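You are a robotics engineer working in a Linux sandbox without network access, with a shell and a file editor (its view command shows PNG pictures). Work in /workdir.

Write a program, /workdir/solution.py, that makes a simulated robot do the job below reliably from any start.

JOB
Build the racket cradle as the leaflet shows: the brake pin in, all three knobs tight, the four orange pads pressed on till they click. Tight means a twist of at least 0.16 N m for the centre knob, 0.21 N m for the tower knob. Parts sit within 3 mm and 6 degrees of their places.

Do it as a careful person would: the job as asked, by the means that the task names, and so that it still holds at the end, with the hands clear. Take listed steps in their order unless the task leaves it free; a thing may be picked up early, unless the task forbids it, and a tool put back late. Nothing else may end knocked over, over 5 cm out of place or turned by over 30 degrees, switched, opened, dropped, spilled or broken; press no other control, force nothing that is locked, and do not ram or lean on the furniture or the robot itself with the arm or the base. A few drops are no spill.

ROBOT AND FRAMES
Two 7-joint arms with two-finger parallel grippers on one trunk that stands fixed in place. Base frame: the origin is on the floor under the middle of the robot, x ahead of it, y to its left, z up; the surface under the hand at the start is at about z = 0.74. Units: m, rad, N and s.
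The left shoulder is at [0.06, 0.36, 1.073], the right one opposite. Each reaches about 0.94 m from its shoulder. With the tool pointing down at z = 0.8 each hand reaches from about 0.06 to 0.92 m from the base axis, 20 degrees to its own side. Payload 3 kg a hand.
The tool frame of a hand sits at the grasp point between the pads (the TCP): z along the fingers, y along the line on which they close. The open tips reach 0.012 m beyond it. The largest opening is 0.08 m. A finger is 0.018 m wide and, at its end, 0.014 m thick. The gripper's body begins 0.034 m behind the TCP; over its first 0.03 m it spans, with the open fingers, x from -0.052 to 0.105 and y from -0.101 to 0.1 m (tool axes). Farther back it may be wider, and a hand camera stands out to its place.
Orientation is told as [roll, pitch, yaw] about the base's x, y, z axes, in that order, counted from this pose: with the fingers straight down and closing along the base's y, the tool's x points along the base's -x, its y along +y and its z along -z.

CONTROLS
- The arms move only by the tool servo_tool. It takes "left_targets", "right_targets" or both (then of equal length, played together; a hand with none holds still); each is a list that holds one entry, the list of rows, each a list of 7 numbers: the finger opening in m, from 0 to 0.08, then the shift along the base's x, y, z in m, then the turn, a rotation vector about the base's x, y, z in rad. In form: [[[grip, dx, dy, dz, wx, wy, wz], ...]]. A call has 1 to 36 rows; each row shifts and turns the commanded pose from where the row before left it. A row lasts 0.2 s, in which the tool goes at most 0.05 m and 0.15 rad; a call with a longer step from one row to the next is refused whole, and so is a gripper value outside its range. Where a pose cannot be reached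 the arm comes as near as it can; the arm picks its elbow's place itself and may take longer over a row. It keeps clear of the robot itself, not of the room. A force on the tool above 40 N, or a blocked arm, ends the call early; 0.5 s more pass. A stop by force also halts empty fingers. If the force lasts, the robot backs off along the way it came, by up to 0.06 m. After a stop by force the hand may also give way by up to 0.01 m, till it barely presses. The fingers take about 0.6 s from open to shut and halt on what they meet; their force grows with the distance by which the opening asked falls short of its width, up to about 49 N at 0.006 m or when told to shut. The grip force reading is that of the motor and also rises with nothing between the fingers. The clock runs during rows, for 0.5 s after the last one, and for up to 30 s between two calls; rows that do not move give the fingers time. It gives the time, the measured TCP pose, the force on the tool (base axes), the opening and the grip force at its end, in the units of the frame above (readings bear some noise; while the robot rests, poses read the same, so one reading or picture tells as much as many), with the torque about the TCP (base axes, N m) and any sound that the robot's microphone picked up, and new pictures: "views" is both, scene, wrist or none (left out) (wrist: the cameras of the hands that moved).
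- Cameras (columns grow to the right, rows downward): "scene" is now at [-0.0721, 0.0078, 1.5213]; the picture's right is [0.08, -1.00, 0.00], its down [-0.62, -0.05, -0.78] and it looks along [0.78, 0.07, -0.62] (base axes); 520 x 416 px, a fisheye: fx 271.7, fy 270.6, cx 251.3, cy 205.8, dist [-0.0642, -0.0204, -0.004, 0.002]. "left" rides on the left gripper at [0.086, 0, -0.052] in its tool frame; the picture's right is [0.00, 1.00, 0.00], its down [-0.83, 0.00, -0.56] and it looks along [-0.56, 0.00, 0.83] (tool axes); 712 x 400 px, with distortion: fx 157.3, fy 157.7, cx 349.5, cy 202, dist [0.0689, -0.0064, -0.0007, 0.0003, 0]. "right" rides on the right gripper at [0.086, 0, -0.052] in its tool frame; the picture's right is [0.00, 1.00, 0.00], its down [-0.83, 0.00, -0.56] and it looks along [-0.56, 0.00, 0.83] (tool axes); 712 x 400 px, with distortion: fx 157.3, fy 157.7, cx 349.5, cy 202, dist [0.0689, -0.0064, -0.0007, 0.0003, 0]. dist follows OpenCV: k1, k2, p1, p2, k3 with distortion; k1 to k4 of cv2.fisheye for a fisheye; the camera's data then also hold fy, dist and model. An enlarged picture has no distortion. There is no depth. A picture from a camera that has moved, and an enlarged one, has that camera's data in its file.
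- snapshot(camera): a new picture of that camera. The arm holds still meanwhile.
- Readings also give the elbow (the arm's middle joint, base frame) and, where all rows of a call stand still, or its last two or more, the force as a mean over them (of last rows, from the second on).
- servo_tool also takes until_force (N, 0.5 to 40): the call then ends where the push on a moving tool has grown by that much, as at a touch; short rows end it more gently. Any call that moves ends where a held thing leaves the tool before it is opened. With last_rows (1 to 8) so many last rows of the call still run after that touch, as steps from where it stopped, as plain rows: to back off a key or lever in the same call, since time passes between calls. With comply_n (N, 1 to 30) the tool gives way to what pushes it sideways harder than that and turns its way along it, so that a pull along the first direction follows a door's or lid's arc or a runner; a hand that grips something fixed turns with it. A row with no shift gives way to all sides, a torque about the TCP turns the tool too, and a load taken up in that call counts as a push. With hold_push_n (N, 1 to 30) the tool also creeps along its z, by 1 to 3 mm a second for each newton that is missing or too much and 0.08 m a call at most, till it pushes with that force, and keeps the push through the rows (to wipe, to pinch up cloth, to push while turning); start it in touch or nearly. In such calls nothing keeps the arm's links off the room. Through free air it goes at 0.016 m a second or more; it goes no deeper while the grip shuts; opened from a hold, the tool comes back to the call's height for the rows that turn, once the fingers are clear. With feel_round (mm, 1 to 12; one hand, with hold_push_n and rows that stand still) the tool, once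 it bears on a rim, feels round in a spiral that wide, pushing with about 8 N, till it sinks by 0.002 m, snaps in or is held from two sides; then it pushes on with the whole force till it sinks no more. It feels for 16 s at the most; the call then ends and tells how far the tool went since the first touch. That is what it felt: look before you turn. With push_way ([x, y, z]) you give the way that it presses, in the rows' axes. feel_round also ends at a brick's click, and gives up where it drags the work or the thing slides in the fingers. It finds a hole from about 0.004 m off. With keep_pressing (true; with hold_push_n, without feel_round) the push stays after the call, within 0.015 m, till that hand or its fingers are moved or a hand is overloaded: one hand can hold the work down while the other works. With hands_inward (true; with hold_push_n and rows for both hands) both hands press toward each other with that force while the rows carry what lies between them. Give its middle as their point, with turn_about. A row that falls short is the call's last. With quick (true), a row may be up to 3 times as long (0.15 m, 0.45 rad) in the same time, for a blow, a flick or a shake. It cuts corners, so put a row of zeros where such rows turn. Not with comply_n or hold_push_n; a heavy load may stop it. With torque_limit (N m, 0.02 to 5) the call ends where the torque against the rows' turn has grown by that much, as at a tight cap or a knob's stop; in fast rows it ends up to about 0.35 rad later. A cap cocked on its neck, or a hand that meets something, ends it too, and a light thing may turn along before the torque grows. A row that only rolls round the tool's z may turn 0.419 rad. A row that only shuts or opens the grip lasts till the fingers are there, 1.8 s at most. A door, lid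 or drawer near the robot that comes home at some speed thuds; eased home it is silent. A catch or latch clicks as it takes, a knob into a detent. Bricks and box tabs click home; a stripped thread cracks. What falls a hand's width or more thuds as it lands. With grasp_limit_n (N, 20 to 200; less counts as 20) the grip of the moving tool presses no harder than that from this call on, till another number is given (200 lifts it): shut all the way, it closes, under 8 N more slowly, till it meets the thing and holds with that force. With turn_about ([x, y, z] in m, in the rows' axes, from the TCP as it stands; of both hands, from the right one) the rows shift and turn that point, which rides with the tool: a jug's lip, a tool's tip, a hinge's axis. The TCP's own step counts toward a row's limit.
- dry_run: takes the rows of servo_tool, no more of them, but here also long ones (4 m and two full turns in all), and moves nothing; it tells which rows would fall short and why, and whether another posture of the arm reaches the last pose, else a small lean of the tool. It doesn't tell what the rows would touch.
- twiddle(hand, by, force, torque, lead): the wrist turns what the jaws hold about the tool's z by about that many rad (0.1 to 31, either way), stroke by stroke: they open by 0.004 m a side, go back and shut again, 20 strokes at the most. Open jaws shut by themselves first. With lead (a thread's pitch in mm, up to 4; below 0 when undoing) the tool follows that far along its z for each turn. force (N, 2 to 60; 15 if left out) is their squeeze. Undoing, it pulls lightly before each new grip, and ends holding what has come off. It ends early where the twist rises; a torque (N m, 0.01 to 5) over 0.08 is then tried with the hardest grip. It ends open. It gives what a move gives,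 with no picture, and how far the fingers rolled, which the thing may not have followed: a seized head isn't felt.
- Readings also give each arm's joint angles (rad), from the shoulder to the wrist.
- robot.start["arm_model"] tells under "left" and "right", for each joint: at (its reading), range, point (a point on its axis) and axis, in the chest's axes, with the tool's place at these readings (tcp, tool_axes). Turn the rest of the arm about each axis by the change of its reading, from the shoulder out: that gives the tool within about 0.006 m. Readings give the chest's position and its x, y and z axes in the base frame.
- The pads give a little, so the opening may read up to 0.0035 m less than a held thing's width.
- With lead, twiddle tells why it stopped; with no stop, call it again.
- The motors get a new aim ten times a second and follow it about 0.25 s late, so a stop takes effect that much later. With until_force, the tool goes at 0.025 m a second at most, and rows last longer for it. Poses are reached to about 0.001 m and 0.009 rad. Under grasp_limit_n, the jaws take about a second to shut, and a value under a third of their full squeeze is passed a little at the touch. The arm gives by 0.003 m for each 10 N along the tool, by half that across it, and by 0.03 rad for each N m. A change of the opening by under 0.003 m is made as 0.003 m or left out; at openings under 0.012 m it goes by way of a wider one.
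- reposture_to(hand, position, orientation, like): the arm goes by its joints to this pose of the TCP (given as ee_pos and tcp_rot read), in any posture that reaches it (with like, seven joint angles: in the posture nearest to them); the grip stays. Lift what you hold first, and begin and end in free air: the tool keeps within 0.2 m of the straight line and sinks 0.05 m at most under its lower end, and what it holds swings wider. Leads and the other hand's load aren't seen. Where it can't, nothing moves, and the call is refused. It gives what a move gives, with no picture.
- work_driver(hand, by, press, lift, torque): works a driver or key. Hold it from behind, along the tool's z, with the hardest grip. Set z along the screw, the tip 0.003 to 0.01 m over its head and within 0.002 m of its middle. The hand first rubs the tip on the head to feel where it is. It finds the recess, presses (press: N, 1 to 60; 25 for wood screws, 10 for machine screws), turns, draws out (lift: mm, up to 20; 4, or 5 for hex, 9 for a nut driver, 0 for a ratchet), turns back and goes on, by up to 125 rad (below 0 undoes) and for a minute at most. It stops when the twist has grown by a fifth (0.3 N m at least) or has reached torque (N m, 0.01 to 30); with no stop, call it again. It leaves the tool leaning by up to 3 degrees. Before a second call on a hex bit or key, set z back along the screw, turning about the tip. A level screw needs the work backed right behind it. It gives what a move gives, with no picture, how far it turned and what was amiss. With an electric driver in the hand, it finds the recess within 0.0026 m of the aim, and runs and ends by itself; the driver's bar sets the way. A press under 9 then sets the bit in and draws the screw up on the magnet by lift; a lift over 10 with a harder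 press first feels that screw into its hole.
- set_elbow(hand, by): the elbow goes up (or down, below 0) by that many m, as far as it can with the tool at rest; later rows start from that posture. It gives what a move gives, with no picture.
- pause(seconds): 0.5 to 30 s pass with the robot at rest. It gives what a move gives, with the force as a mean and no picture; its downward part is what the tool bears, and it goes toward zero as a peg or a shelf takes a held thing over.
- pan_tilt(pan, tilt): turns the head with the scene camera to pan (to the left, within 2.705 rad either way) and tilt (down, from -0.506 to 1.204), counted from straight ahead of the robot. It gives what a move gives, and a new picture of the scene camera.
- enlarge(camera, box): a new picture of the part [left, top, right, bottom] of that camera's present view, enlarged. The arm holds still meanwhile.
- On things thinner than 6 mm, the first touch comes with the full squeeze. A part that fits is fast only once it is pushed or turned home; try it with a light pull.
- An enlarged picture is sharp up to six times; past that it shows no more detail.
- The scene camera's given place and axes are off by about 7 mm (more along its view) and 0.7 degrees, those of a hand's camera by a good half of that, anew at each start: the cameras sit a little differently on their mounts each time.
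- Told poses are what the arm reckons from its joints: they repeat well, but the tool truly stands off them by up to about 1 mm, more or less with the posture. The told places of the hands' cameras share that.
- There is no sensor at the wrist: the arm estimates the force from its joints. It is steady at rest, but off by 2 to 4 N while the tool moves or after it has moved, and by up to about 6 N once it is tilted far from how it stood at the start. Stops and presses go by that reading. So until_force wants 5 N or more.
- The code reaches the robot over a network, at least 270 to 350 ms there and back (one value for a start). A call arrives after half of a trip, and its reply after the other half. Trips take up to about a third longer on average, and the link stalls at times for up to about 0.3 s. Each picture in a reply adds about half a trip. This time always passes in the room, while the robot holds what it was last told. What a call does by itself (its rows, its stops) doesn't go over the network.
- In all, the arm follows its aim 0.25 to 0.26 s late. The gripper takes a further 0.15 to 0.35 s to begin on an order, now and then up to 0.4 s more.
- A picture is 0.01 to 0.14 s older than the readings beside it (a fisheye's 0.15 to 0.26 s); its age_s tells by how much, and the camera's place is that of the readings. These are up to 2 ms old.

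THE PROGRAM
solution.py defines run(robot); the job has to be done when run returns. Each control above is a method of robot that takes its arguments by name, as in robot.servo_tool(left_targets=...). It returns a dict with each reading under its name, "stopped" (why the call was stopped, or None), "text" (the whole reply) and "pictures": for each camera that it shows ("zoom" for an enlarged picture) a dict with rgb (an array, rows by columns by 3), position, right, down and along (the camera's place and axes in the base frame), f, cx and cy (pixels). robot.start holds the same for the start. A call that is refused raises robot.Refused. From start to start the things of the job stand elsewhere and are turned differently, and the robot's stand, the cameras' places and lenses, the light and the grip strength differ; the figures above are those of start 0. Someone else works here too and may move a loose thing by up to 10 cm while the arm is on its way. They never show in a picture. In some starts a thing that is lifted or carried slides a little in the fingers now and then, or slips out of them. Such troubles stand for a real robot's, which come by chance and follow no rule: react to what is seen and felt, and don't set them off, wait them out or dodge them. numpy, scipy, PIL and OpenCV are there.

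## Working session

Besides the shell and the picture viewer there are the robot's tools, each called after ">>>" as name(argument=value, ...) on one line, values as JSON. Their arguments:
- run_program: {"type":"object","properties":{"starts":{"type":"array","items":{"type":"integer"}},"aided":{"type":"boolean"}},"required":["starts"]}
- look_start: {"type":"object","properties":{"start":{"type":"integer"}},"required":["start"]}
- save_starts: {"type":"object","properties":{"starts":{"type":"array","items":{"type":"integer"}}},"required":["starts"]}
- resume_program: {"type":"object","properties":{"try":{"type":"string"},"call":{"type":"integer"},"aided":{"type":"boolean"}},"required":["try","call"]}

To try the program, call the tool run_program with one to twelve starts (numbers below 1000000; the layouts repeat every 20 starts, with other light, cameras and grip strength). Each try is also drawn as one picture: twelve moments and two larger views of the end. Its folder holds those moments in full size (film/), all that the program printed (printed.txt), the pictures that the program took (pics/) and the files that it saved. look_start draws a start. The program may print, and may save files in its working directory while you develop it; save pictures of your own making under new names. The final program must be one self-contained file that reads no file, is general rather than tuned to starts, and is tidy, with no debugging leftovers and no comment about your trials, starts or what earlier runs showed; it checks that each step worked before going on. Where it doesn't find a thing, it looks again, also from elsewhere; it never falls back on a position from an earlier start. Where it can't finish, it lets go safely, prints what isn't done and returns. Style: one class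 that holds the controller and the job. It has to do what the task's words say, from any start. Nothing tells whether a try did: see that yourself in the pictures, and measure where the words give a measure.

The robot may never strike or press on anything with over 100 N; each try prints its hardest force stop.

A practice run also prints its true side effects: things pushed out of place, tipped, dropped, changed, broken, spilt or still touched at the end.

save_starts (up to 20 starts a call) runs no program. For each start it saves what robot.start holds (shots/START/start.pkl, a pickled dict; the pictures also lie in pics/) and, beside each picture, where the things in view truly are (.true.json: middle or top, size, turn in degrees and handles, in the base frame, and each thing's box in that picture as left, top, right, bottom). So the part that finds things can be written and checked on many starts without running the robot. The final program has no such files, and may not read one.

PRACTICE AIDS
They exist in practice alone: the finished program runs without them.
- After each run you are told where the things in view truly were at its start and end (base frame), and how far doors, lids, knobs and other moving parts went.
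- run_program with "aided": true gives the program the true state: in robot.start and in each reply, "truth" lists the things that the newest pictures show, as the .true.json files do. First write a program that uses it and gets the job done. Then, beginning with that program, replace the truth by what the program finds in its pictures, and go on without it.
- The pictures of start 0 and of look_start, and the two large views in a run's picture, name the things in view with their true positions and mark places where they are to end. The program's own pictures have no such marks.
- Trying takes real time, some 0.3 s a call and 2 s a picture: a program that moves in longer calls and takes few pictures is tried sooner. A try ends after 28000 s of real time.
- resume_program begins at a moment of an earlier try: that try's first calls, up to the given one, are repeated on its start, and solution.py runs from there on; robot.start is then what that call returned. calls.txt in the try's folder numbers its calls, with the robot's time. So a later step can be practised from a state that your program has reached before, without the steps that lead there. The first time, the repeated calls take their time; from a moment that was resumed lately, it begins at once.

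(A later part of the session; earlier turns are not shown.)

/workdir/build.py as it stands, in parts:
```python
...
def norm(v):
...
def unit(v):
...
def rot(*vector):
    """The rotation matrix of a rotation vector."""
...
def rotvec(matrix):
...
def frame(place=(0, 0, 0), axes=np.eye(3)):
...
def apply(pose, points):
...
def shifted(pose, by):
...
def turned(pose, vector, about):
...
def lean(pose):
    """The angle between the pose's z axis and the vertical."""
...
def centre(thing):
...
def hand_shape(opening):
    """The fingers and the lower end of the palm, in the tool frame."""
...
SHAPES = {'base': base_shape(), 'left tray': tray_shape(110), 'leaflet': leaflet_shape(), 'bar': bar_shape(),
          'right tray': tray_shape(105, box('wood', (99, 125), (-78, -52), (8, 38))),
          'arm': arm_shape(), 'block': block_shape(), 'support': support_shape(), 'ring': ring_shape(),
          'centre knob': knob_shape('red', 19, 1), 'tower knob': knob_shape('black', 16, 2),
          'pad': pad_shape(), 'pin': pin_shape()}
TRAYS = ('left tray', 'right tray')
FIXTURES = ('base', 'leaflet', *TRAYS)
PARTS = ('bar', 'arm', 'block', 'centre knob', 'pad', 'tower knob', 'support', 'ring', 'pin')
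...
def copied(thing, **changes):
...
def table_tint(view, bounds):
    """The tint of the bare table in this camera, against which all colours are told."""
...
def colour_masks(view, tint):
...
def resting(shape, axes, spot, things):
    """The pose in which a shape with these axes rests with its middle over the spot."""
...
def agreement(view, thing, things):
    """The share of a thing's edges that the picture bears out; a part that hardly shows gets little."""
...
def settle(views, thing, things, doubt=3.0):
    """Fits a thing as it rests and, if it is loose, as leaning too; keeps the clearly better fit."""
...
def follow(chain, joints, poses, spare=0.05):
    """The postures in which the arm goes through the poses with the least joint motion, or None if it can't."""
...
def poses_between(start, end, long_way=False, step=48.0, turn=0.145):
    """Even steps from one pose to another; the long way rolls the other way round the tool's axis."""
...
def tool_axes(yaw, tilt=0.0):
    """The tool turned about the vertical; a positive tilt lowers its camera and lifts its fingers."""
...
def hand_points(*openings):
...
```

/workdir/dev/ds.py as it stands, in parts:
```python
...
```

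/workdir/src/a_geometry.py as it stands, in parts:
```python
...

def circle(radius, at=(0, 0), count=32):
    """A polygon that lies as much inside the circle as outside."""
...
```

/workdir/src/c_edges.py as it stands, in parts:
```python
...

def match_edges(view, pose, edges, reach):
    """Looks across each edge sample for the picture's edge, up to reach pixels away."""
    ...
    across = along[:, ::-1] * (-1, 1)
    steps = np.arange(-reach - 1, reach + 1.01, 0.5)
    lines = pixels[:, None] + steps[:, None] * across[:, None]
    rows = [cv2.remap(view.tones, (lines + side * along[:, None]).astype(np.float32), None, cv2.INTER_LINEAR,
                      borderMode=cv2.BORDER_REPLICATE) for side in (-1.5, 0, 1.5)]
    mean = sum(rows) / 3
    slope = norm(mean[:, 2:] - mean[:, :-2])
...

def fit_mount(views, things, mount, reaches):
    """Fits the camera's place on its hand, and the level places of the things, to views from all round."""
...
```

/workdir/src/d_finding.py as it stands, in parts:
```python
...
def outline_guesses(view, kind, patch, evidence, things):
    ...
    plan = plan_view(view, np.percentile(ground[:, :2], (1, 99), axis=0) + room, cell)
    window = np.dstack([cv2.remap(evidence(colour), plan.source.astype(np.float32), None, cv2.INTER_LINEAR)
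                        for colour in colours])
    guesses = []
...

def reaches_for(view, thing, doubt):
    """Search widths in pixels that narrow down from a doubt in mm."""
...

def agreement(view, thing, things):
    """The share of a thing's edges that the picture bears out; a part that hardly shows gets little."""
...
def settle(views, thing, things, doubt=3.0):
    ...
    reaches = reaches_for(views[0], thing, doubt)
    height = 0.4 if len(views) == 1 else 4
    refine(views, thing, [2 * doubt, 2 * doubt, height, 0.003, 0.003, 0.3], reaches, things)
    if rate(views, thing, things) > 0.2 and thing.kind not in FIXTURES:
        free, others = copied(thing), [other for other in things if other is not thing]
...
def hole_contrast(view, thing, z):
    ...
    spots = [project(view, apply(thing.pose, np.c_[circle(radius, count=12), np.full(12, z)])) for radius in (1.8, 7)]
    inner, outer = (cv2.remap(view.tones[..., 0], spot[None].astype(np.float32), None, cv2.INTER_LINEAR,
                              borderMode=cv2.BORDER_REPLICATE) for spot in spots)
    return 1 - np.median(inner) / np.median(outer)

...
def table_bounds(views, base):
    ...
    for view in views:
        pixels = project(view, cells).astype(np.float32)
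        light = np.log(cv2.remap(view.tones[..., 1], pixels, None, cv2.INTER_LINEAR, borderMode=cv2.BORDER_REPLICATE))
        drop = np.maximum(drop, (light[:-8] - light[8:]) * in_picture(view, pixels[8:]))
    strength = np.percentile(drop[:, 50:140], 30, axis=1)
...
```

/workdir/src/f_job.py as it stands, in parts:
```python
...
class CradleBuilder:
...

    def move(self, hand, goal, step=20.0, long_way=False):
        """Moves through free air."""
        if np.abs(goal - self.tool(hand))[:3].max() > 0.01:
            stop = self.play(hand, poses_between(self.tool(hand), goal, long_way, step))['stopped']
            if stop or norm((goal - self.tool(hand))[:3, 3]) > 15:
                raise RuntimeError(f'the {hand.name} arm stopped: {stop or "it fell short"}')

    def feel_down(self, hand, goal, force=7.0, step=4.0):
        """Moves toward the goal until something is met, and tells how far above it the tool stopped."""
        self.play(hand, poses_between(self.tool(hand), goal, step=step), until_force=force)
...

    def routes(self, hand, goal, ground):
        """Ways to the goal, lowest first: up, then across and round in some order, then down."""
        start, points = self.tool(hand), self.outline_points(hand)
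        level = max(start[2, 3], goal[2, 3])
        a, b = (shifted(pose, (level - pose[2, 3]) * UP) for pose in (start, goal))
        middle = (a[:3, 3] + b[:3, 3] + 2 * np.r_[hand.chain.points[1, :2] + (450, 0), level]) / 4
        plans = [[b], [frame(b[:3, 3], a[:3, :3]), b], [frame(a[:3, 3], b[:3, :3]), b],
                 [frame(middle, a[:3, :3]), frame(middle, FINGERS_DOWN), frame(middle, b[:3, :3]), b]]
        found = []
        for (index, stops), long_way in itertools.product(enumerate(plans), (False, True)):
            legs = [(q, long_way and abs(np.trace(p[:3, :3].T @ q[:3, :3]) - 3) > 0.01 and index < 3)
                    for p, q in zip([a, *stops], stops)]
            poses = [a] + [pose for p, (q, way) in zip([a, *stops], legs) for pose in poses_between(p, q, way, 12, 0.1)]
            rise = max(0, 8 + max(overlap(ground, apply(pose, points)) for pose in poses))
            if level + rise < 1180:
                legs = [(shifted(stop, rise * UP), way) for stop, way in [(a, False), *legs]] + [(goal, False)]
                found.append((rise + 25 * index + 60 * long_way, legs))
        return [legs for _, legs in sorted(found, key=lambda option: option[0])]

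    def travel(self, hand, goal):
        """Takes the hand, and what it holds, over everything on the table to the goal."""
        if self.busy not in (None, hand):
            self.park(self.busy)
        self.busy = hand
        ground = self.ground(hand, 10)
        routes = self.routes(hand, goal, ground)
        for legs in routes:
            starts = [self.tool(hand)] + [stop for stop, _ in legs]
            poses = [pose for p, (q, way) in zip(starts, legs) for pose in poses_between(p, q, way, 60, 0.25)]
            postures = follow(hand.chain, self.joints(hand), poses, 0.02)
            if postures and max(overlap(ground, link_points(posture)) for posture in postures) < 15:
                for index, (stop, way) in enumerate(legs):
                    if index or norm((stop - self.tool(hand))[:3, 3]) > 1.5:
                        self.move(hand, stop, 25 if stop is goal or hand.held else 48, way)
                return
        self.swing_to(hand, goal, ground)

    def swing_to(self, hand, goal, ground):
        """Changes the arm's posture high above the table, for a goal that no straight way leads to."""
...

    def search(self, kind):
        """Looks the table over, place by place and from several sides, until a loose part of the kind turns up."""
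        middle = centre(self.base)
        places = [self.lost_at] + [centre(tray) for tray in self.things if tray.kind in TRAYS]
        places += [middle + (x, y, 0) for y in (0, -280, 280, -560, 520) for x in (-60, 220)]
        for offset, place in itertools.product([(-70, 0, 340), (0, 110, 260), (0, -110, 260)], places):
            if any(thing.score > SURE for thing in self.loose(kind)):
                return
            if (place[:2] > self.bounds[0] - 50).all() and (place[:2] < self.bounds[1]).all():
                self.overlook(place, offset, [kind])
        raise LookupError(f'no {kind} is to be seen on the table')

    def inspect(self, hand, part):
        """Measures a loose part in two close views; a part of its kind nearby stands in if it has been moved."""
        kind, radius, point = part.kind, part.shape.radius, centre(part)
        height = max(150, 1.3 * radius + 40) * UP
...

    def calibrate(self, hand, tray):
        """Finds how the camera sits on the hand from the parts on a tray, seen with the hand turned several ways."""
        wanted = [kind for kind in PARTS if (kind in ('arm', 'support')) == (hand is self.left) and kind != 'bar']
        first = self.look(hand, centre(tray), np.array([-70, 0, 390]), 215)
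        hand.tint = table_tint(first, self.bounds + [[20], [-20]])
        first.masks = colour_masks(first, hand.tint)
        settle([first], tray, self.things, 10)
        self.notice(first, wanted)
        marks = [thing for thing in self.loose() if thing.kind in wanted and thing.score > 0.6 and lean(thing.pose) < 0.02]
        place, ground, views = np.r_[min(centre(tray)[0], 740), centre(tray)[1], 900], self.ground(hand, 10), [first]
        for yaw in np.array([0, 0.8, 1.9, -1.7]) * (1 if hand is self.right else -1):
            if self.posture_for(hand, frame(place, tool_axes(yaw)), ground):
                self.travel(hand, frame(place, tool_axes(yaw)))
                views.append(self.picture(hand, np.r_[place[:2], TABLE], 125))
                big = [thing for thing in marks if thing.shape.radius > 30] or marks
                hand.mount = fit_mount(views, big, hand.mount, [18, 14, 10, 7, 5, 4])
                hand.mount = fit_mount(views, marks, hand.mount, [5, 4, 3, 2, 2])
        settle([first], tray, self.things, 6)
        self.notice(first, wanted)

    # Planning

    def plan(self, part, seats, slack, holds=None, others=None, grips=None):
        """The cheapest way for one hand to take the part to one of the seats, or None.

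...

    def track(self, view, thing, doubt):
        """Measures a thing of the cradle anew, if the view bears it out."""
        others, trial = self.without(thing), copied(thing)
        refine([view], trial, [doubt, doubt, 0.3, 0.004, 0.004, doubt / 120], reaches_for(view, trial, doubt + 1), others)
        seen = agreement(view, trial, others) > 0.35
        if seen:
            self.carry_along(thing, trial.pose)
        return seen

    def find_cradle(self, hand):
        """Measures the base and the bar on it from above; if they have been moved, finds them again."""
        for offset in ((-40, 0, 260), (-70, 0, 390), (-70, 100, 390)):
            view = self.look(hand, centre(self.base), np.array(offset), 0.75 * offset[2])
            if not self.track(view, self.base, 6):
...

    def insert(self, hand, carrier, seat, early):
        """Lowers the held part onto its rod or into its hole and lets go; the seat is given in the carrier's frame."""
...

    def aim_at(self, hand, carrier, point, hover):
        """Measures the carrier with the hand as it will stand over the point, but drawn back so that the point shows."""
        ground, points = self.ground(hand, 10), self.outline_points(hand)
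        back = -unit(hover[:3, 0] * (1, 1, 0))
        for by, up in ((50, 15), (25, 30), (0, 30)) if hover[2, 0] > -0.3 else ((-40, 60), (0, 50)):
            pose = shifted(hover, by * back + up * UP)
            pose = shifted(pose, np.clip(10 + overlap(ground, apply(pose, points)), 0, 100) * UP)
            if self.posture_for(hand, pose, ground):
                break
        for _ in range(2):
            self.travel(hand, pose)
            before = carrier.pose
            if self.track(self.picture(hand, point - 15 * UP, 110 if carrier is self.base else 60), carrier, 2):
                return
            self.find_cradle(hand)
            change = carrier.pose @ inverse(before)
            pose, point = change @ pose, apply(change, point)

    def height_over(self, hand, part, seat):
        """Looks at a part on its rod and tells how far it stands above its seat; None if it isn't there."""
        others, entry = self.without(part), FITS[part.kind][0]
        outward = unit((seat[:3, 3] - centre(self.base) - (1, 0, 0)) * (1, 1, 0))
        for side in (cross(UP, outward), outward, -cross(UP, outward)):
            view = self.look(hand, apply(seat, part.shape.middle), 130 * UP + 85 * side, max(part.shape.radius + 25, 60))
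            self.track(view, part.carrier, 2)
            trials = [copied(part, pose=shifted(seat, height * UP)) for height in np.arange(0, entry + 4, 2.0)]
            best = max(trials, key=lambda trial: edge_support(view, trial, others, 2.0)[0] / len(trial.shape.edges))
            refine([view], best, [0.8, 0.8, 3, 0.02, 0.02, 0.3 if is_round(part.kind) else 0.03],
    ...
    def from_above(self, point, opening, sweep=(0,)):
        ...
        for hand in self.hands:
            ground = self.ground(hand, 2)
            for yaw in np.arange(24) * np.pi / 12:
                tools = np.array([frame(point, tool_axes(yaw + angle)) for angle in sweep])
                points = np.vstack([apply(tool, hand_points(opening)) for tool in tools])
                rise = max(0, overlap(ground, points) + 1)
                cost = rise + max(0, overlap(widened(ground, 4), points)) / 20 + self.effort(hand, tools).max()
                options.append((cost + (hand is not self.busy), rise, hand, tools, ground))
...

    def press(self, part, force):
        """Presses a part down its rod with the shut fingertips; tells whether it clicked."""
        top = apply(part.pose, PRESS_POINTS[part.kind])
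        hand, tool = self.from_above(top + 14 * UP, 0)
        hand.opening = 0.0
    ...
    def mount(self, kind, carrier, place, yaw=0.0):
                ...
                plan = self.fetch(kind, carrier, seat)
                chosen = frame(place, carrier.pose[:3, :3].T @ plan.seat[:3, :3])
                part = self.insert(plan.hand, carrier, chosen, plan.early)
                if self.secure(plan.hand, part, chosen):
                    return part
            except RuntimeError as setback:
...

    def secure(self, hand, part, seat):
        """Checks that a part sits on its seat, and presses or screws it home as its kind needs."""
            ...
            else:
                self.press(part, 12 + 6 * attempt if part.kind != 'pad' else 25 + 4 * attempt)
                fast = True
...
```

```bash
cd /workdir && cat dev/t1.py && python - <<'EOF'
import sys; sys.path.insert(0,'dev')
exec(open('dev/vis.py').read())
import pickle
for e in entries(0):
    T=np.array(e['tool']); print(e['n'],e['tag'],e['hand'],T[:3,3].round(),round(np.degrees(np.arctan2(-T[0,1],T[1,1]))),e['box'])
M=pickle.load(open('dev/mounts.pkl','rb'))
for k,v in list(M.items()):
    m=v if isinstance(v,np.ndarray) else v[0]
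    print(k,m[:3,3].round(1),(rotvec(m[:3,:3])*1e3).round(1))
EOF
python dev/show.py 011_start0 9 12 16 18 23 24
```

```text
from vis import *
import pickle
M={}
for s in RUNS:
    for h in ('left','right'):
        t0=time.time()
        V=[load(e) for e in entries(s,'calib') if e['hand']==h]
        if not V: continue
        c=np.array(V[0].e['tool'])[:2,3]
        near=lambda:[t for t in true_things(s) if norm(centre(t)[:2]-c)<170 and t.kind not in('pin',)]
        m=fit_mount(V,[t for t in near() if t.kind in('block','ring','arm','support')],np.eye(4),[24,20,16,12,10,8,6,5,4,3])
        T=near(); m=fit_mount(V,T,m,[5,4,3,3,2,2,2])
        sup=[np.sum([edge_support(v,t,T) for v in V],0) for t in T]
        d=np.array([centre(t)[:2]-np.array(t.true['centre'][:2])*1e3 for t in T])
        if h=='right': print(s,h[0],len(V),m[:3,3].round(1),(rotvec(m[:3,:3])*1e3).round(1),'off',d.mean(0).round(1),'sd',d.std(0).round(1),' '.join('%s%.2f'%(t.kind[0],a/b) for t,(a,b) in zip(T,sup)))
        M[s,h]=(m,[(t.kind,t.pose) for t in T])
pickle.dump(M,open('/workdir/dev/mounts.pkl','wb'))
ims=[]
for s in (1,9,13):
    m,T=M[s,'right']; T=[thing_of(*t) for t in T]
    for tag in ('shoulder pad','tower knob','centre knob'):
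        v=load(entries(s,tag)[0],m)
        for t in T: refine([v],t,[2,2,.1,.001,.001,.3],[8,6,4,3,2,2],T)
        ims.append(overlay(v,T,1.5)[120:480,300:780])
grid(ims,'/tmp/a.png',3)
2 survey wide right [ 462. -299. 1100.] 0 [0, 0, 712, 400]
3 survey mid right [ 462. -299. 1100.] 0 [172, 50, 528, 250]
5 survey wide left [ 460.  380. 1100.] 0 [0, 0, 712, 400]
6 survey mid left [ 460.  380. 1100.] 0 [172, 50, 528, 250]
8 survey wide left [ 539.   79. 1100.] 0 [0, 0, 712, 400]
9 survey mid left [ 539.   79. 1100.] 0 [172, 50, 528, 250]
11 turntable bar left [722.  87. 930.] -12 [127, 0, 572, 250]
12 turntable bar left [722.  87. 930.] -12 [231, 52, 468, 185]
14 cradle base left [431. 211. 900.] 95 [171, 23, 527, 223]
16 shoulder arm left [565. 364. 880.] -94 [172, 25, 528, 225]
18 head support left [391. 414. 870.] 56 [170, 28, 526, 228]
19 head support left [391. 414. 870.] 56 [259, 78, 437, 178]
22 brake pin right [ 418. -274.  867.] -26 [172, 26, 528, 226]
23 brake pin right [ 418. -274.  867.] -26 [279, 86, 421, 166]
25 shoulder pad right [519. -73. 862.] 52 [260, 77, 438, 177]
27 tower knob right [ 414. -205.  867.] -17 [172, 28, 528, 228]
28 tower knob right [ 414. -205.  867.] -17 [279, 88, 421, 168]
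30 tower block right [ 523. -299.  870.] 23 [261, 77, 439, 177]
32 thrust ring right [ 590. -258.  862.] -7 [172, 27, 528, 227]
33 thrust ring right [ 590. -258.  862.] -7 [279, 87, 421, 167]
35 centre knob right [ 622. -246.  867.] -69 [262, 78, 440, 178]
(1, 'left') [-6.9  0.3 -4.9] [6.2 1.  3.2]
(1, 'right') [-0.8 -1.6 -3.5] [-5.  -3.3 -7.2]
(11, 'left') [ 1.9 -1.1  1.6] [ 6.5  0.1 -0.4]
(11, 'right') [ 0.9  1.3 -6.2] [ 2.  -1.2 -1.1]
(13, 'left') [ 4.8  4.5 -4.1] [4.  4.8 7.7]
(13, 'right') [-2.5 -2.9 -1. ] [-2.7  5.  -4.1]
(15, 'left') [1.3 0.8 1.8] [ 3.7 -1.8 -0.3]
(15, 'right') [3.8 7.1 3.3] [-3.4 -4.7 -0.5]
(17, 'left') [-3.9 -1.5 -0.6] [-2.1  6.1  5.6]
(17, 'right') [-1.1 -3.  -0.7] [0.7 4.1 3.5]
(2, 'left') [ 2.4  0.  -3.7] [ 7.4 -4.9 -5.2]
(2, 'right') [ 2.8 -3.7  4.7] [-2.5 -0.  -2.7]
(3, 'left') [ 1.6 -3.6 -9.5] [-0.5  2.1  1.7]
(3, 'right') [-1.3 -3.2  0.4] [ 0.1 -2.1 -4.4]
(5, 'left') [ 3.  -0.4 -8.2] [ 3.2  1.3 -0.3]
(5, 'right') [-0.5  4.4  5.7] [2. 5. 3.]
(6, 'left') [  6.1  -0.6 -11.5] [-7.9 -8.5 -6.6]
(6, 'right') [-1.8 -1.7 -6.8] [0.1 5.7 5.3]
(7, 'left') [0.6 2.8 1.5] [-4.2 -2.1  2.6]
(7, 'right') [-2.6  1.7  7. ] [ 2.5  2.5 -3.9]
(8, 'left') [-0.5 -4.1 -3. ] [ 0.1 -2.  -2.7]
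(8, 'right') [ 1.5 -0.5 -5.2] [ 8.5  2.6 -0.7]
(9, 'left') [ 3.6  0.5 -1.1] [-0.8  0.7 -2. ]
(9, 'right') [-1.2 -3.  -0.6] [-0.9 -7.5 -4.5]
```

View /tmp/a.png

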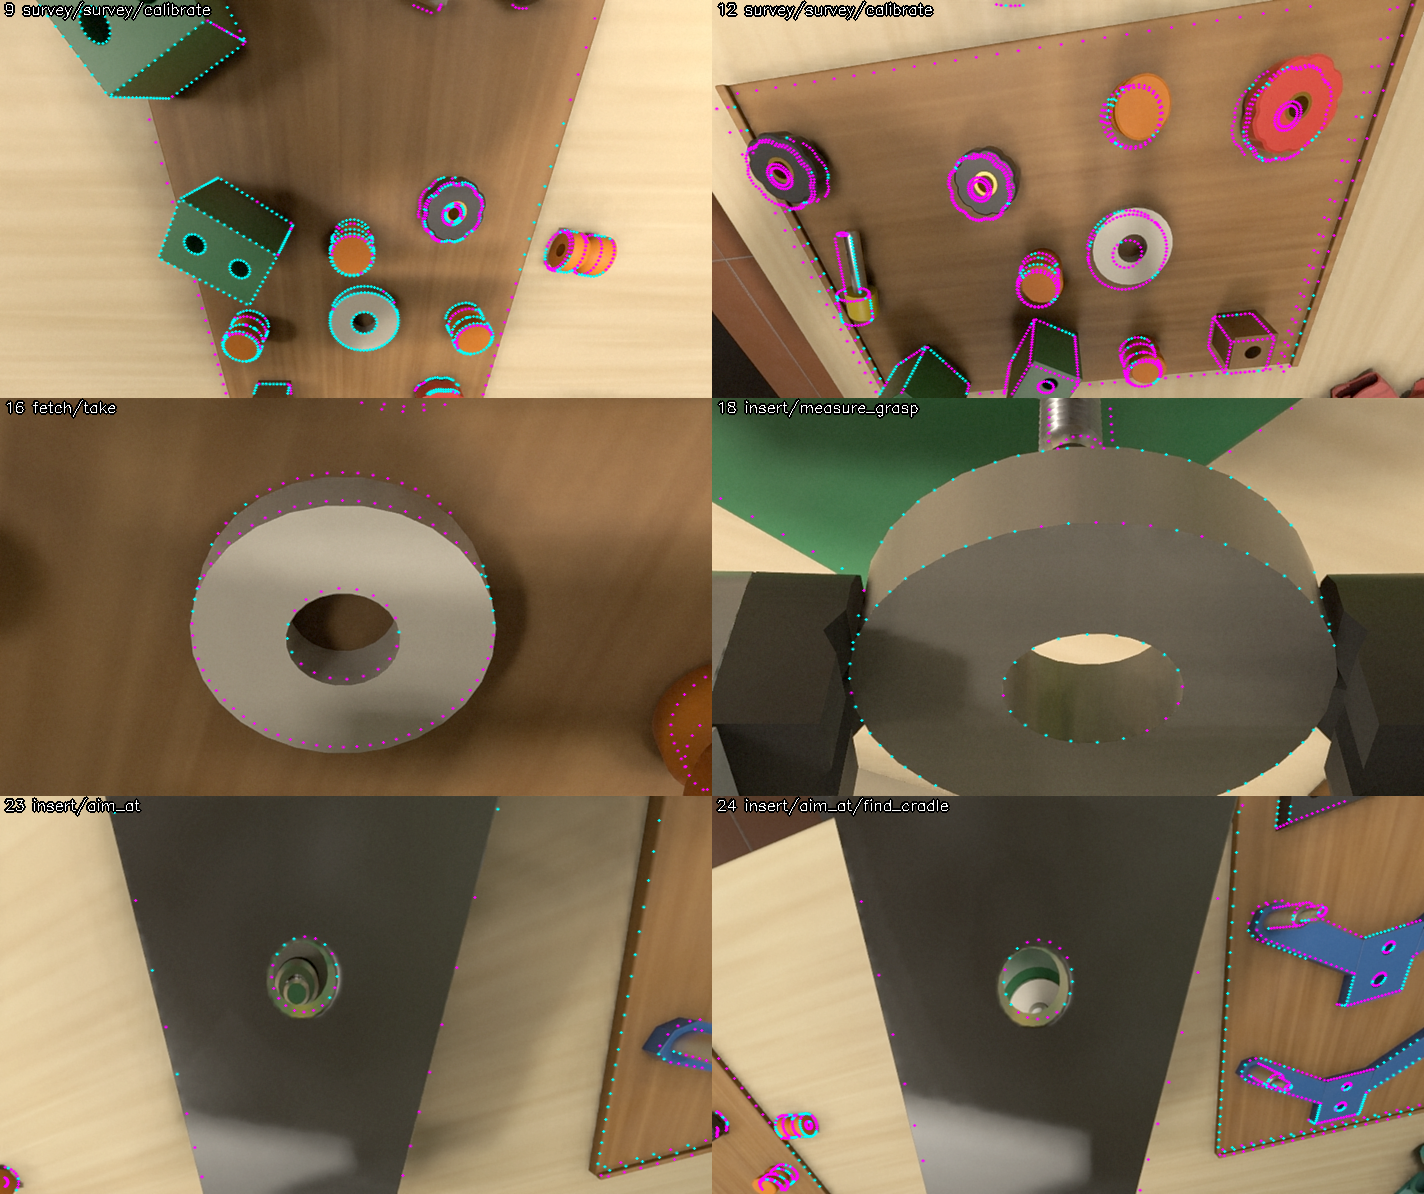

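```bash
cd /workdir && python - <<'EOF'
import sys; sys.path.insert(0,'dev')
from ds import *
import numpy as np
for e in entries(1,'calib'):
    T=np.array(e['tool']); print(e['n'],e['tag'],e['hand'],T[:3,3].round(),round(np.degrees(np.arctan2(-T[0,1],T[1,1]))),round(np.degrees(np.arccos(-T[2,2]))),e['box'])
EOF
grep -n "ring\|!" runs/011_start1/log.txt | cut -c1-200 | head -30
```

```text
14 calib left [656. 462. 890.] -100 0 [152, 58, 548, 280]
16 calib left [656. 463. 890.] 0 0 [150, 57, 546, 279]
18 calib left [656. 462. 889.] 100 0 [152, 56, 548, 278]
28 calib right [ 621. -231.  890.] 100 0 [151, 57, 547, 279]
30 calib right [ 621. -230.  890.] 0 0 [152, 57, 547, 279]
32 calib right [ 621. -230.  889.] -100 0 [152, 57, 547, 279]
50:  > notice rec [block, centre knob, pad, tower knob, ring]
61:  > notice rec [block, centre knob, pad, tower knob, ring]
82:  found ring(749.8 -206.2 748.0 | yaw 1.2 lean 0.0) s0.81
92:> mount ring base(577.7 127.8 739.6 | yaw 127.7 lean 0.3) s0.65 [0, 0, 40] 0
93:  === STEP 0 ring resume at call 48 cpu 12
94:  > fetch ring base(577.7 127.8 739.6 | yaw 127.7 lean 0.3) s0.65 (0.0 0.0 40.0 | yaw 0.0 lean 0.0)
95:    > search ring
96:    > plan ring(749.8 -206.2 748.0 | yaw 1.2 lean 0.0) s0.81 arr(48, 4, 4) 3
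98:    > inspect right ring(749.8 -206.2 748.0 | yaw 1.2 lean 0.0) s0.81
102:      > notice rec [ring]
106:      > notice rec [ring]
107:      ! RuntimeError the ring is not where it was
108:    ! RuntimeError the ring is not where it was
110:  > fetch ring base(577.7 127.8 739.6 | yaw 127.7 lean 0.3) s0.65 (0.0 0.0 40.0 | yaw 0.0 lean 0.0)
111:    > search ring
112:    > plan ring(751.3 -204.7 742.0 | yaw -1.8 lean 0.4) s0.91 arr(48, 4, 4) 3
113:    > inspect right ring(751.3 -204.7 742.0 | yaw -1.8 lean 0.4) s0.91
117:      > notice rec [ring]
121:    < inspect  ring(751.2 -204.7 741.4 | yaw -0.2 lean 0.4) s0.89 
122:    > plan ring(751.2 -204.7 741.4 | yaw -0.2 lean 0.4) s0.89 arr(48, 4, 4) 3
123:    > stopover ring(751.2 -204.7 741.4 | yaw -0.2 lean 0.4) s0.89 arr(48, 4, 4)
124:    ! RuntimeError no way is found to take the ring
126:  > fetch ring base(577.7 127.8 739.6 | yaw 127.7 lean 0.3) s0.65 (0.0 0.0 40.0 | yaw 0.0 lean 0.0)
127:    > search ring
128:    > plan ring(751.2 -204.7 741.4 | yaw -0.2 lean 0.4) s0.89 arr(48, 4, 4) 3
129:    > inspect right ring(751.2 -204.7 741.4 | yaw -0.2 lean 0.4) s0.89
133:      > notice rec [ring]
137:    < inspect  ring(751.1 -205.1 741.4 | yaw -1.0 lean 0.4) s0.87 
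138:    > plan ring(751.1 -205.1 741.4 | yaw -1.0 lean 0.4) s0.87 arr(48, 4, 4) 3
139:    > stopover ring(751.1 -205.1 741.4 | yaw -1.0 lean 0.4) s0.87 arr(48, 4, 4)
```

```bash
cd /workdir && python - <<'EOF'
p='/workdir/src/c_edges.py'; s=open(p).read()
old=s[s.index('def match_edges'):s.index("    steps = np.arange(-reach - 1")]
s=s.replace(old,'''def sample(image, pixels):
    return cv2.remap(image, pixels.astype(np.float32), None, cv2.INTER_LINEAR, borderMode=cv2.BORDER_REPLICATE)


def projected_edges(view, pose, edges):
    """Edge samples as points in the room and as pixels, with the picture's directions along and across them."""
    points = apply(pose, edges[:, :3])
    pixels = project(view, points)
    along = unit(project(view, points + 0.1 * edges[:, 3:6] @ pose[:3, :3].T) - pixels)
    return points, pixels, along, along[:, ::-1] * (-1, 1)


def match_edges(view, pose, edges, reach):
    """Looks across each edge sample for the picture's edge, up to reach pixels away."""
    points, pixels, along, across = projected_edges(view, pose, edges)
''')
s=s.replace('''    rows = [cv2.remap(view.tones, (lines + side * along[:, None]).astype(np.float32), None, cv2.INTER_LINEAR,
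                      borderMode=cv2.BORDER_REPLICATE) for side in (-1.5, 0, 1.5)]
''','''    rows = [sample(view.tones, lines + side * along[:, None]) for side in (-1.5, 0, 1.5)]
''')
s=s[:s.index('def fit_mount')]+'''def slide(view, thing, span, screens=()):
    """Shifts a thing on the level, by up to span mm, to where its edges meet most of the picture's."""
    edges = visible_edges(view, thing, screens)
    if len(edges) < 8:
        return
    points, _, _, across = projected_edges(view, thing.pose, edges[::len(edges) // 250 + 1])
    ticks = np.linspace(-span, span, 25)
    shifts = np.stack(np.meshgrid(ticks, ticks, 0), -1).reshape(-1, 3)
    gap = np.clip(span / 16 / pixel_size(view, centre(thing)), 1, 12)
    soft, pixels = cv2.GaussianBlur(view.tones, (0, 0), 0.6 * gap), project(view, points + shifts[:, None])
    steps = [norm(sample(soft, pixels + gap * way) - sample(soft, pixels - gap * way))
             for way in (across, across[:, ::-1] * (-1, 1))]
    thing.pose = shifted(thing.pose, shifts[np.sqrt(np.clip(steps[0] - 0.7 * steps[1], 0, 1.5)).sum(1).argmax()])


def reaches_for(view, thing, doubt):
    """Search widths in pixels that narrow down from a doubt in mm."""
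    widest = np.clip(doubt / pixel_size(view, centre(thing)), 3, 24)
    return [int(round(reach)) for reach in np.geomspace(widest, 2, 6)]


def sighting(view, thing, things):
    """The picture's edges that belong to a thing, found while the camera's pose is still uncertain; or None."""
    seen, others = copied(thing), [other for other in things if other is not thing]
    slide(view, seen, 16, others)
    refine([view], seen, [3, 3, 4, 0.02, 0.02, 0.05], reaches_for(view, seen, 2.5), others)
    edges = visible_edges(view, seen, others)
    if len(edges) < 40 or edge_support(view, seen, others)[0] < 0.55 * len(edges):
        return None
    match = match_edges(view, seen.pose, edges, 2)
    return Record(view=view, thing=thing, spots=edges[:, :3], across=match.across, weight=match.weight,
                  found=match.pixels + match.miss[:, None] * match.across)


def fit_mount(sightings, things, mount):
    """Fits the camera's place on its hand, and the level places of the things, to sightings from all round."""
    doubt = np.r_[[5] * 3, [0.006] * 3, [30, 30, 0.05, 1e-3, 1e-3, 1] * len(things)]
    moved = np.r_[mount[:3, 3], rotvec(mount[:3, :3]), np.zeros(6 * len(things))]
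    for reach in (60, 30, 15, 8, 5, 4, 4):
        rows, misses = [np.diag(1 / doubt)], [-moved / doubt]
        for seen in sightings:
            view, first = seen.view, 6 + 6 * [thing is seen.thing for thing in things].index(True)
            view.pose = view.told @ mount
            seen.points = apply(seen.thing.pose, seen.spots)
            seen.pixels = project(view, seen.points)
            seen.miss = ((seen.found - seen.pixels) * seen.across).sum(1)
            slopes, miss = pull(view, seen, centre(seen.thing), reach)
            row = np.zeros((len(miss), len(doubt)))
            row[:, first:first + 6] = slopes
            row[:, :6] = -pull(view, seen, view.pose[:3, 3], reach)[0] @ np.kron(np.eye(2), view.pose[:3, :3])
            rows.append(row * max(1, reach / 4))
            misses.append(miss * max(1, reach / 4))
        step = np.linalg.lstsq(np.vstack(rows), np.concatenate(misses), rcond=None)[0]
        moved += step
        mount = mount @ frame(step[:3], rot(*step[3:6]))
        for thing, part in zip(things, step[6:].reshape(-1, 6)):
            thing.pose = shifted(turned(thing.pose, part[3:], centre(thing)), part[:3])
    return mount


'''
open(p,'w').write(s)

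p='/workdir/src/d_finding.py'; s=open(p).read()
s=s.replace(s[s.index('def reaches_for'):s.index('def agreement')],'')
s=s.replace('''    window = np.dstack([cv2.remap(evidence(colour), plan.source.astype(np.float32), None, cv2.INTER_LINEAR)
''','''    window = np.dstack([cv2.remap(evidence(colour), plan.source.astype(np.float32), None, cv2.INTER_LINEAR)
''')
s=s.replace('''    inner, outer = (cv2.remap(view.tones[..., 0], spot[None].astype(np.float32), None, cv2.INTER_LINEAR,
                              borderMode=cv2.BORDER_REPLICATE) for spot in spots)
''','''    inner, outer = (sample(view.tones[..., 0], spot[None]) for spot in spots)
''')
s=s.replace('''        pixels = project(view, cells).astype(np.float32)
        light = np.log(cv2.remap(view.tones[..., 1], pixels, None, cv2.INTER_LINEAR, borderMode=cv2.BORDER_REPLICATE))
''','''        pixels = project(view, cells)
        light = np.log(sample(view.tones[..., 1], pixels))
''')
s=s.replace('''    height = 0.4 if len(views) == 1 else 4
    refine(views, thing, [2 * doubt, 2 * doubt, height, 0.003, 0.003, 0.3], reaches, things)
''','''    height, tilt = (0.01, 1e-4) if thing.kind in FIXTURES else (0.1 if len(views) == 1 else 0.6, 0.002)
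    refine(views, thing, [2 * doubt, 2 * doubt, height, tilt, tilt, 0.3], reaches, things)
''')
open(p,'w').write(s)
EOF
cat > dev/t10.py <<'EOF'
"""calibration test on the pictures of a run"""
exec(open('/workdir/dev/show.py').read().split("if __name__")[0])
for run in sys.argv[1:]:
  d=glob.glob('/workdir/runs/'+run)[0]; S=pickle.load(open(d+'/shots.pkl','rb'))
  for h in ('left','right'):
    t0=time.process_time()
    N=[e['n'] for e in S if e['hand']==h and 'calibrate' in e['tag']]
    V=[shot(run,n) for n in N]
    for v in V: v.pose=v.told
    things=V[0].things
    marks=[t for t in things if t.kind in PARTS and (t.kind in('arm','support'))==(h=='left') and t.kind!='bar' and t.score>.5 and lean(t.pose)<.1]
    for t in marks:
        t.pose=frame(np.r_[t.pose[:2,3],748],rot(0,0,np.arctan2(t.pose[1,0],t.pose[0,0])))
    G=[[sighting(v,t,things) for t in marks] for v in V]
    sg=[s for g in G for s in g if s]
    m=fit_mount(sg,marks,np.eye(4))
    print(run,h,m[:3,3].round(1),(rotvec(m[:3,:3])*1e3).round(1),[sum(map(bool,g)) for g in G],len(marks),'cpu %.1f'%(time.process_time()-t0))
    print('   res',' '.join('%.1f'%np.median(np.abs(s.miss)) for s in sg))
EOF
python dev/t10.py 011_start0 011_start1
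```

```text
011_start0 left [-1.8 -0.2  2.7] [-1.   1.3  3.6] [4, 4, 3, 4, 4] 4 cpu 0.7
   res 0.2 0.5 0.3 0.4 0.2 0.5 0.4 0.3 0.2 0.6 0.3 0.3 0.4 0.5 0.7 0.3 0.2 0.5 0.4
011_start0 right [-3.1  4.8  5.2] [1.8 2.4 6.5] [9, 8, 5, 8, 9] 9 cpu 1.1
   res 0.4 0.2 0.4 0.5 0.5 0.5 0.4 0.5 0.3 0.4 0.2 1.7 0.7 0.4 0.4 0.3 0.3 0.4 0.5 0.5 0.4 0.2 0.4 0.4 0.5 0.4 0.2 0.4 0.5 0.3 0.4 0.3 0.6 0.4 0.6 0.3 0.6 0.4 0.3
011_start1 left [-6.6  0.1 -4.9] [ 6.2 -0.9  3.6] [4, 4, 3, 4, 4] 4 cpu 0.8
   res 0.2 0.4 0.4 0.4 0.3 0.4 0.7 2.4 0.3 0.3 0.6 0.2 0.3 0.4 0.5 0.3 0.3 0.3 0.5
011_start1 right [-0.5 -1.7 -2.5] [-3.9 -5.1 -3.5] [7, 7, 4, 7] 7 cpu 0.7
   res 0.5 0.6 0.4 0.6 0.5 0.6 0.5 0.5 0.9 0.6 0.4 0.4 0.4 0.3 0.5 0.5 0.5 0.3 0.4 0.4 0.3 0.5 0.3 0.6 0.4
```

```bash
cd /workdir && python - <<'EOF'
p='/workdir/src/f_job.py'; s=open(p).read()
def swap(start,end,new):
    global s
    i=s.index(start); j=s.index(end,i+1); s=s[:i]+new+s[j:]
swap('    def routes(','    def swing_to(','''    def routes(self, hand, goal, ground):
        """Ways to the goal, lowest first: up, then across and round in some order, then down."""
        a, b, points = self.tool(hand), goal, self.outline_points(hand)
        middle = (a[:3, 3] + b[:3, 3]) / 4 + np.r_[hand.chain.points[1, :2] + (450, 0), min(a[2, 3], b[2, 3])] / 2
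        plans = [[b], [frame(b[:3, 3], a[:3, :3]), b], [frame(a[:3, 3], b[:3, :3]), b],
                 [frame(middle, a[:3, :3]), frame(middle, b[:3, :3]), b]]
        found = []
        for (index, stops), long_way in itertools.product(enumerate(plans), (False, True)):
            legs = [(q, long_way and np.abs(p - q)[:3, :3].max() > 0.1) for p, q in zip([a, *stops], stops)]
            poses = [a] + [pose for p, (q, way) in zip([a, *stops], legs) for pose in poses_between(p, q, way, 12, 0.1)]
            level = 8 + max(pose[2, 3] + overlap(ground, apply(pose, points)) for pose in poses)
            if level < 1180:
                legs = [(shifted(stop, max(0, level - stop[2, 3]) * UP), way) for stop, way in [(a, False), *legs]]
                found.append((level + 25 * index + 60 * long_way, [*legs, (goal, False)]))
        return [legs for _, legs in sorted(found, key=lambda option: option[0])]

    def travel(self, hand, goal):
        """Takes the hand, and what it holds, over everything on the table to the goal."""
        if self.busy not in (None, hand):
            self.park(self.busy)
        self.busy = hand
        ground = self.ground(hand, 10)
        for legs in self.routes(hand, goal, ground):
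            starts = [self.tool(hand)] + [stop for stop, _ in legs]
            poses = [pose for p, (q, way) in zip(starts, legs) for pose in poses_between(p, q, way, 60, 0.25)]
            postures = follow(hand.chain, self.joints(hand), poses, 0.02)
            if postures and max(overlap(ground, link_points(posture)) for posture in postures) < 15:
                if not hand.held and abs(self.width(hand) - hand.opening) > 2.5 and len(poses) == len(legs):
                    self.jaws(hand, hand.opening)
                for stop, way in legs:
                    self.move(hand, stop, 25 if stop is goal or hand.held else 48, way)
                return
        self.swing_to(hand, goal, ground)

''')
swap('    def move(','    def feel_down(','''    def move(self, hand, goal, step=20.0, long_way=False):
        """Moves through free air, unless the hand is as good as there."""
        miss = goal - self.tool(hand)
        if norm(miss[:3, 3]) > 2.5 or np.abs(miss[:3, :3]).max() > 0.02:
            stop = self.play(hand, poses_between(self.tool(hand), goal, long_way, step))['stopped']
            if stop or norm((goal - self.tool(hand))[:3, 3]) > 15:
                raise RuntimeError(f'the {hand.name} arm stopped: {stop or "it fell short"}')

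''')
swap('    def search(','    def inspect(','''    def search(self, kind):
        """Looks for the missing parts of a kind, where one was lost and on the trays; for the last one, everywhere."""
        middle = centre(self.base)
        places = [self.lost_at] + [centre(tray) for tray in self.things if tray.kind in TRAYS]
        places += [middle + (x, y, 0) for y in (0, -280, 280, -560, 520) for x in (-60, 220)]
        looks = itertools.product([(-70, 0, 340), (0, 110, 260), (0, -110, 260)], places)
        for index, (offset, place) in enumerate([*looks, (None, None)]):
            doubtful = sum(thing.score < SURE for thing in self.loose(kind))
            if len(self.of(kind)) - doubtful == SHAPES[kind].count or index > 2 and len(self.loose(kind)) > doubtful:
                return
            if offset and (place[:2] > self.bounds[0] - 50).all() and (place[:2] < self.bounds[1]).all():
                self.overlook(place, offset, [kind])
        raise LookupError(f'no {kind} is to be seen on the table')

''')
swap('    def calibrate(','    # Planning','''    def calibrate(self, hand, tray):
        """Finds how the camera sits on the hand from the parts on a tray, seen with the hand turned several ways."""
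        wanted = [kind for kind in PARTS if (kind in ('arm', 'support')) == (hand is self.left) and kind != 'bar']
        first = self.look(hand, centre(tray), np.array([-70, 0, 390]), 215)
        hand.tint = table_tint(first, self.bounds + [[20], [-20]])
        first.masks = colour_masks(first, hand.tint)
        settle([first], tray, self.things, 10)
        self.notice(first, wanted)
        marks = [thing for thing in self.loose() if thing.kind in wanted and thing.score > 0.5 and lean(thing.pose) < 0.1]
        for mark in marks:
            mark.pose = resting(mark.shape, rot(0, 0, heading(mark.pose)), centre(mark), self.things)
        middle, ground, views = np.r_[min(centre(tray)[0], 720), centre(tray)[1], TABLE], self.ground(hand, 10), [first]
        for x, y, yaw in ((-60, 0, -1.7), (-25, -45, 0), (85, 45, 0), (0, 0, 1.7), (-70, 0, 1.9)):
            pose = frame(middle + (x, y, 160), tool_axes(yaw))
            if self.posture_for(hand, pose, ground):
                self.travel(hand, pose)
                views.append(self.picture(hand, middle, 135))
        sightings = [sighting(view, mark, self.things) for view in views for mark in marks]
        hand.mount = fit_mount([seen for seen in sightings if seen], marks, hand.mount)
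        first.pose = first.told @ hand.mount
        settle([first], tray, self.things, 8)
        self.notice(first, wanted)

''')
swap('    def track(','    def find_cradle(','''    def track(self, view, thing, doubt):
        """Measures a thing of the cradle anew, if the view bears it out."""
        others, trial = self.without(thing), copied(thing)
        height, tilt = (0.5, 0.01) if thing.kind == 'arm' else (0.02, 2e-4)
        if doubt > 3:
            slide(view, trial, 2 * doubt, others)
        refine([view], trial, [doubt, doubt, height, tilt, tilt, doubt / 120], reaches_for(view, trial, doubt + 1), others)
        seen = agreement(view, trial, others) > 0.35
        if seen:
            self.carry_along(thing, trial.pose)
        return seen

''')
s=s.replace("for offset in ((-40, 0, 260), (-70, 0, 390), (-70, 100, 390)):","for offset in ((-40, 0, 260), (-70, 0, 390), (-50, 190, 300), (-50, -190, 300)):")
swap('    def aim_at(','    def height_over(','''    def aim_at(self, hand, carrier, point, hover):
        """Measures the carrier with the hand as it will stand over the point, but drawn aside so that the point shows."""
        ground, points = self.ground(hand, 10), self.outline_points(hand)
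        back, aside = -unit(hover[:3, 0] * (1, 1, 0)), unit(hover[:3, 1] * (1, 1, 0))
        screens = [Record(shape=hand_shape(self.width(hand)), pose=np.eye(4)), copied(hand.held, pose=hand.grasp)]
        options = []
        for by, side, up in itertools.product((65, 30, 0, -40), (0, -50, 50, -90, 90), (15, 60)):
            pose = shifted(hover, by * back + side * aside + up * UP)
            pose = shifted(pose, np.clip(10 + overlap(ground, apply(pose, points)), 0, 100) * UP)
            view = Record(**vars(hand.lens), pose=pose @ hand.camera,
                          screens=[copied(screen, pose=pose @ screen.pose) for screen in screens])
            shown = apply(carrier.pose, visible_edges(view, carrier, self.things)[:, :3])
            way = unit(point - view.pose[:3, 3])
            worth = np.exp(-norm(shown - point) / 40).sum() * (way @ view.pose[:3, 2] > 0.78) * way[2] ** 2
            options.append((-worth / (1 + norm((pose - hover)[:3, 3]) / 150), pose))
        pose = next((pose for _, pose in sorted(options, key=lambda option: option[0])
                     if self.posture_for(hand, pose, ground)), hover)
        for _ in range(2):
            self.travel(hand, pose)
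            before = carrier.pose
            if self.track(self.picture(hand, point - 15 * UP, 110 if carrier is self.base else 60), carrier, 2):
                return
            self.find_cradle(hand)
            change = carrier.pose @ inverse(before)
            pose, point = change @ pose, apply(change, point)

''')
s=s.replace('''            ground = self.ground(hand, 2)
            for yaw in np.arange(24) * np.pi / 12:
                tools = np.array([frame(point, tool_axes(yaw + angle)) for angle in sweep])
                points = np.vstack([apply(tool, hand_points(opening)) for tool in tools])
                rise = max(0, overlap(ground, points) + 1)
                cost = rise + max(0, overlap(widened(ground, 4), points)) / 20''','''            ground, roomy, outer = self.ground(hand, 2), self.ground(hand, 6), hand_points(opening)
            for yaw in np.arange(24) * np.pi / 12:
                tools = np.array([frame(point, tool_axes(yaw + angle)) for angle in sweep])
                points = np.vstack([apply(tool, outer) for tool in tools])
                rise = max(0, overlap(ground, points) + 1)
                cost = rise + max(0, overlap(roomy, points)) / 20''')
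s=s.replace('''    def press(self, part, force):
        """Presses a part down its rod with the shut fingertips; tells whether it clicked."""
        top = apply(part.pose, PRESS_POINTS[part.kind])
''','''    def press(self, top, force):
        """Presses on the top of a part with the shut fingertips; tells whether it clicked."""
''')
s=s.replace('''                chosen = frame(place, carrier.pose[:3, :3].T @ plan.seat[:3, :3])
                part = self.insert(plan.hand, carrier, chosen, plan.early)
                if self.secure(plan.hand, part, chosen):
''','''                chosen = inverse(carrier.pose) @ shifted(plan.seat, -FITS[kind][1] * UP)
                part = self.insert(plan.hand, carrier, chosen)
                if self.secure(plan.hand, part, chosen, seat):
''')
s=s.replace("def insert(self, hand, carrier, seat, early):","def insert(self, hand, carrier, seat):")
s=s.replace("def secure(self, hand, part, seat):","def secure(self, hand, part, seat, upright):")
s=s.replace("""                self.press(part, 12 + 6 * attempt""","""                top = apply(part.carrier.pose @ upright, PRESS_POINTS[part.kind]) + height * UP
                self.press(top, 12 + 6 * attempt""")
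open(p,'w').write(s)
p='/workdir/src/a_geometry.py'; s=open(p).read()
s=s.replace('''def circle(''','''def heading(pose):
    return np.arctan2(pose[1, 0], pose[0, 0])


def circle(''',1)
open(p,'w').write(s)
EOF
python dev/mk.py
```

```text
built 1904 lines {}
```

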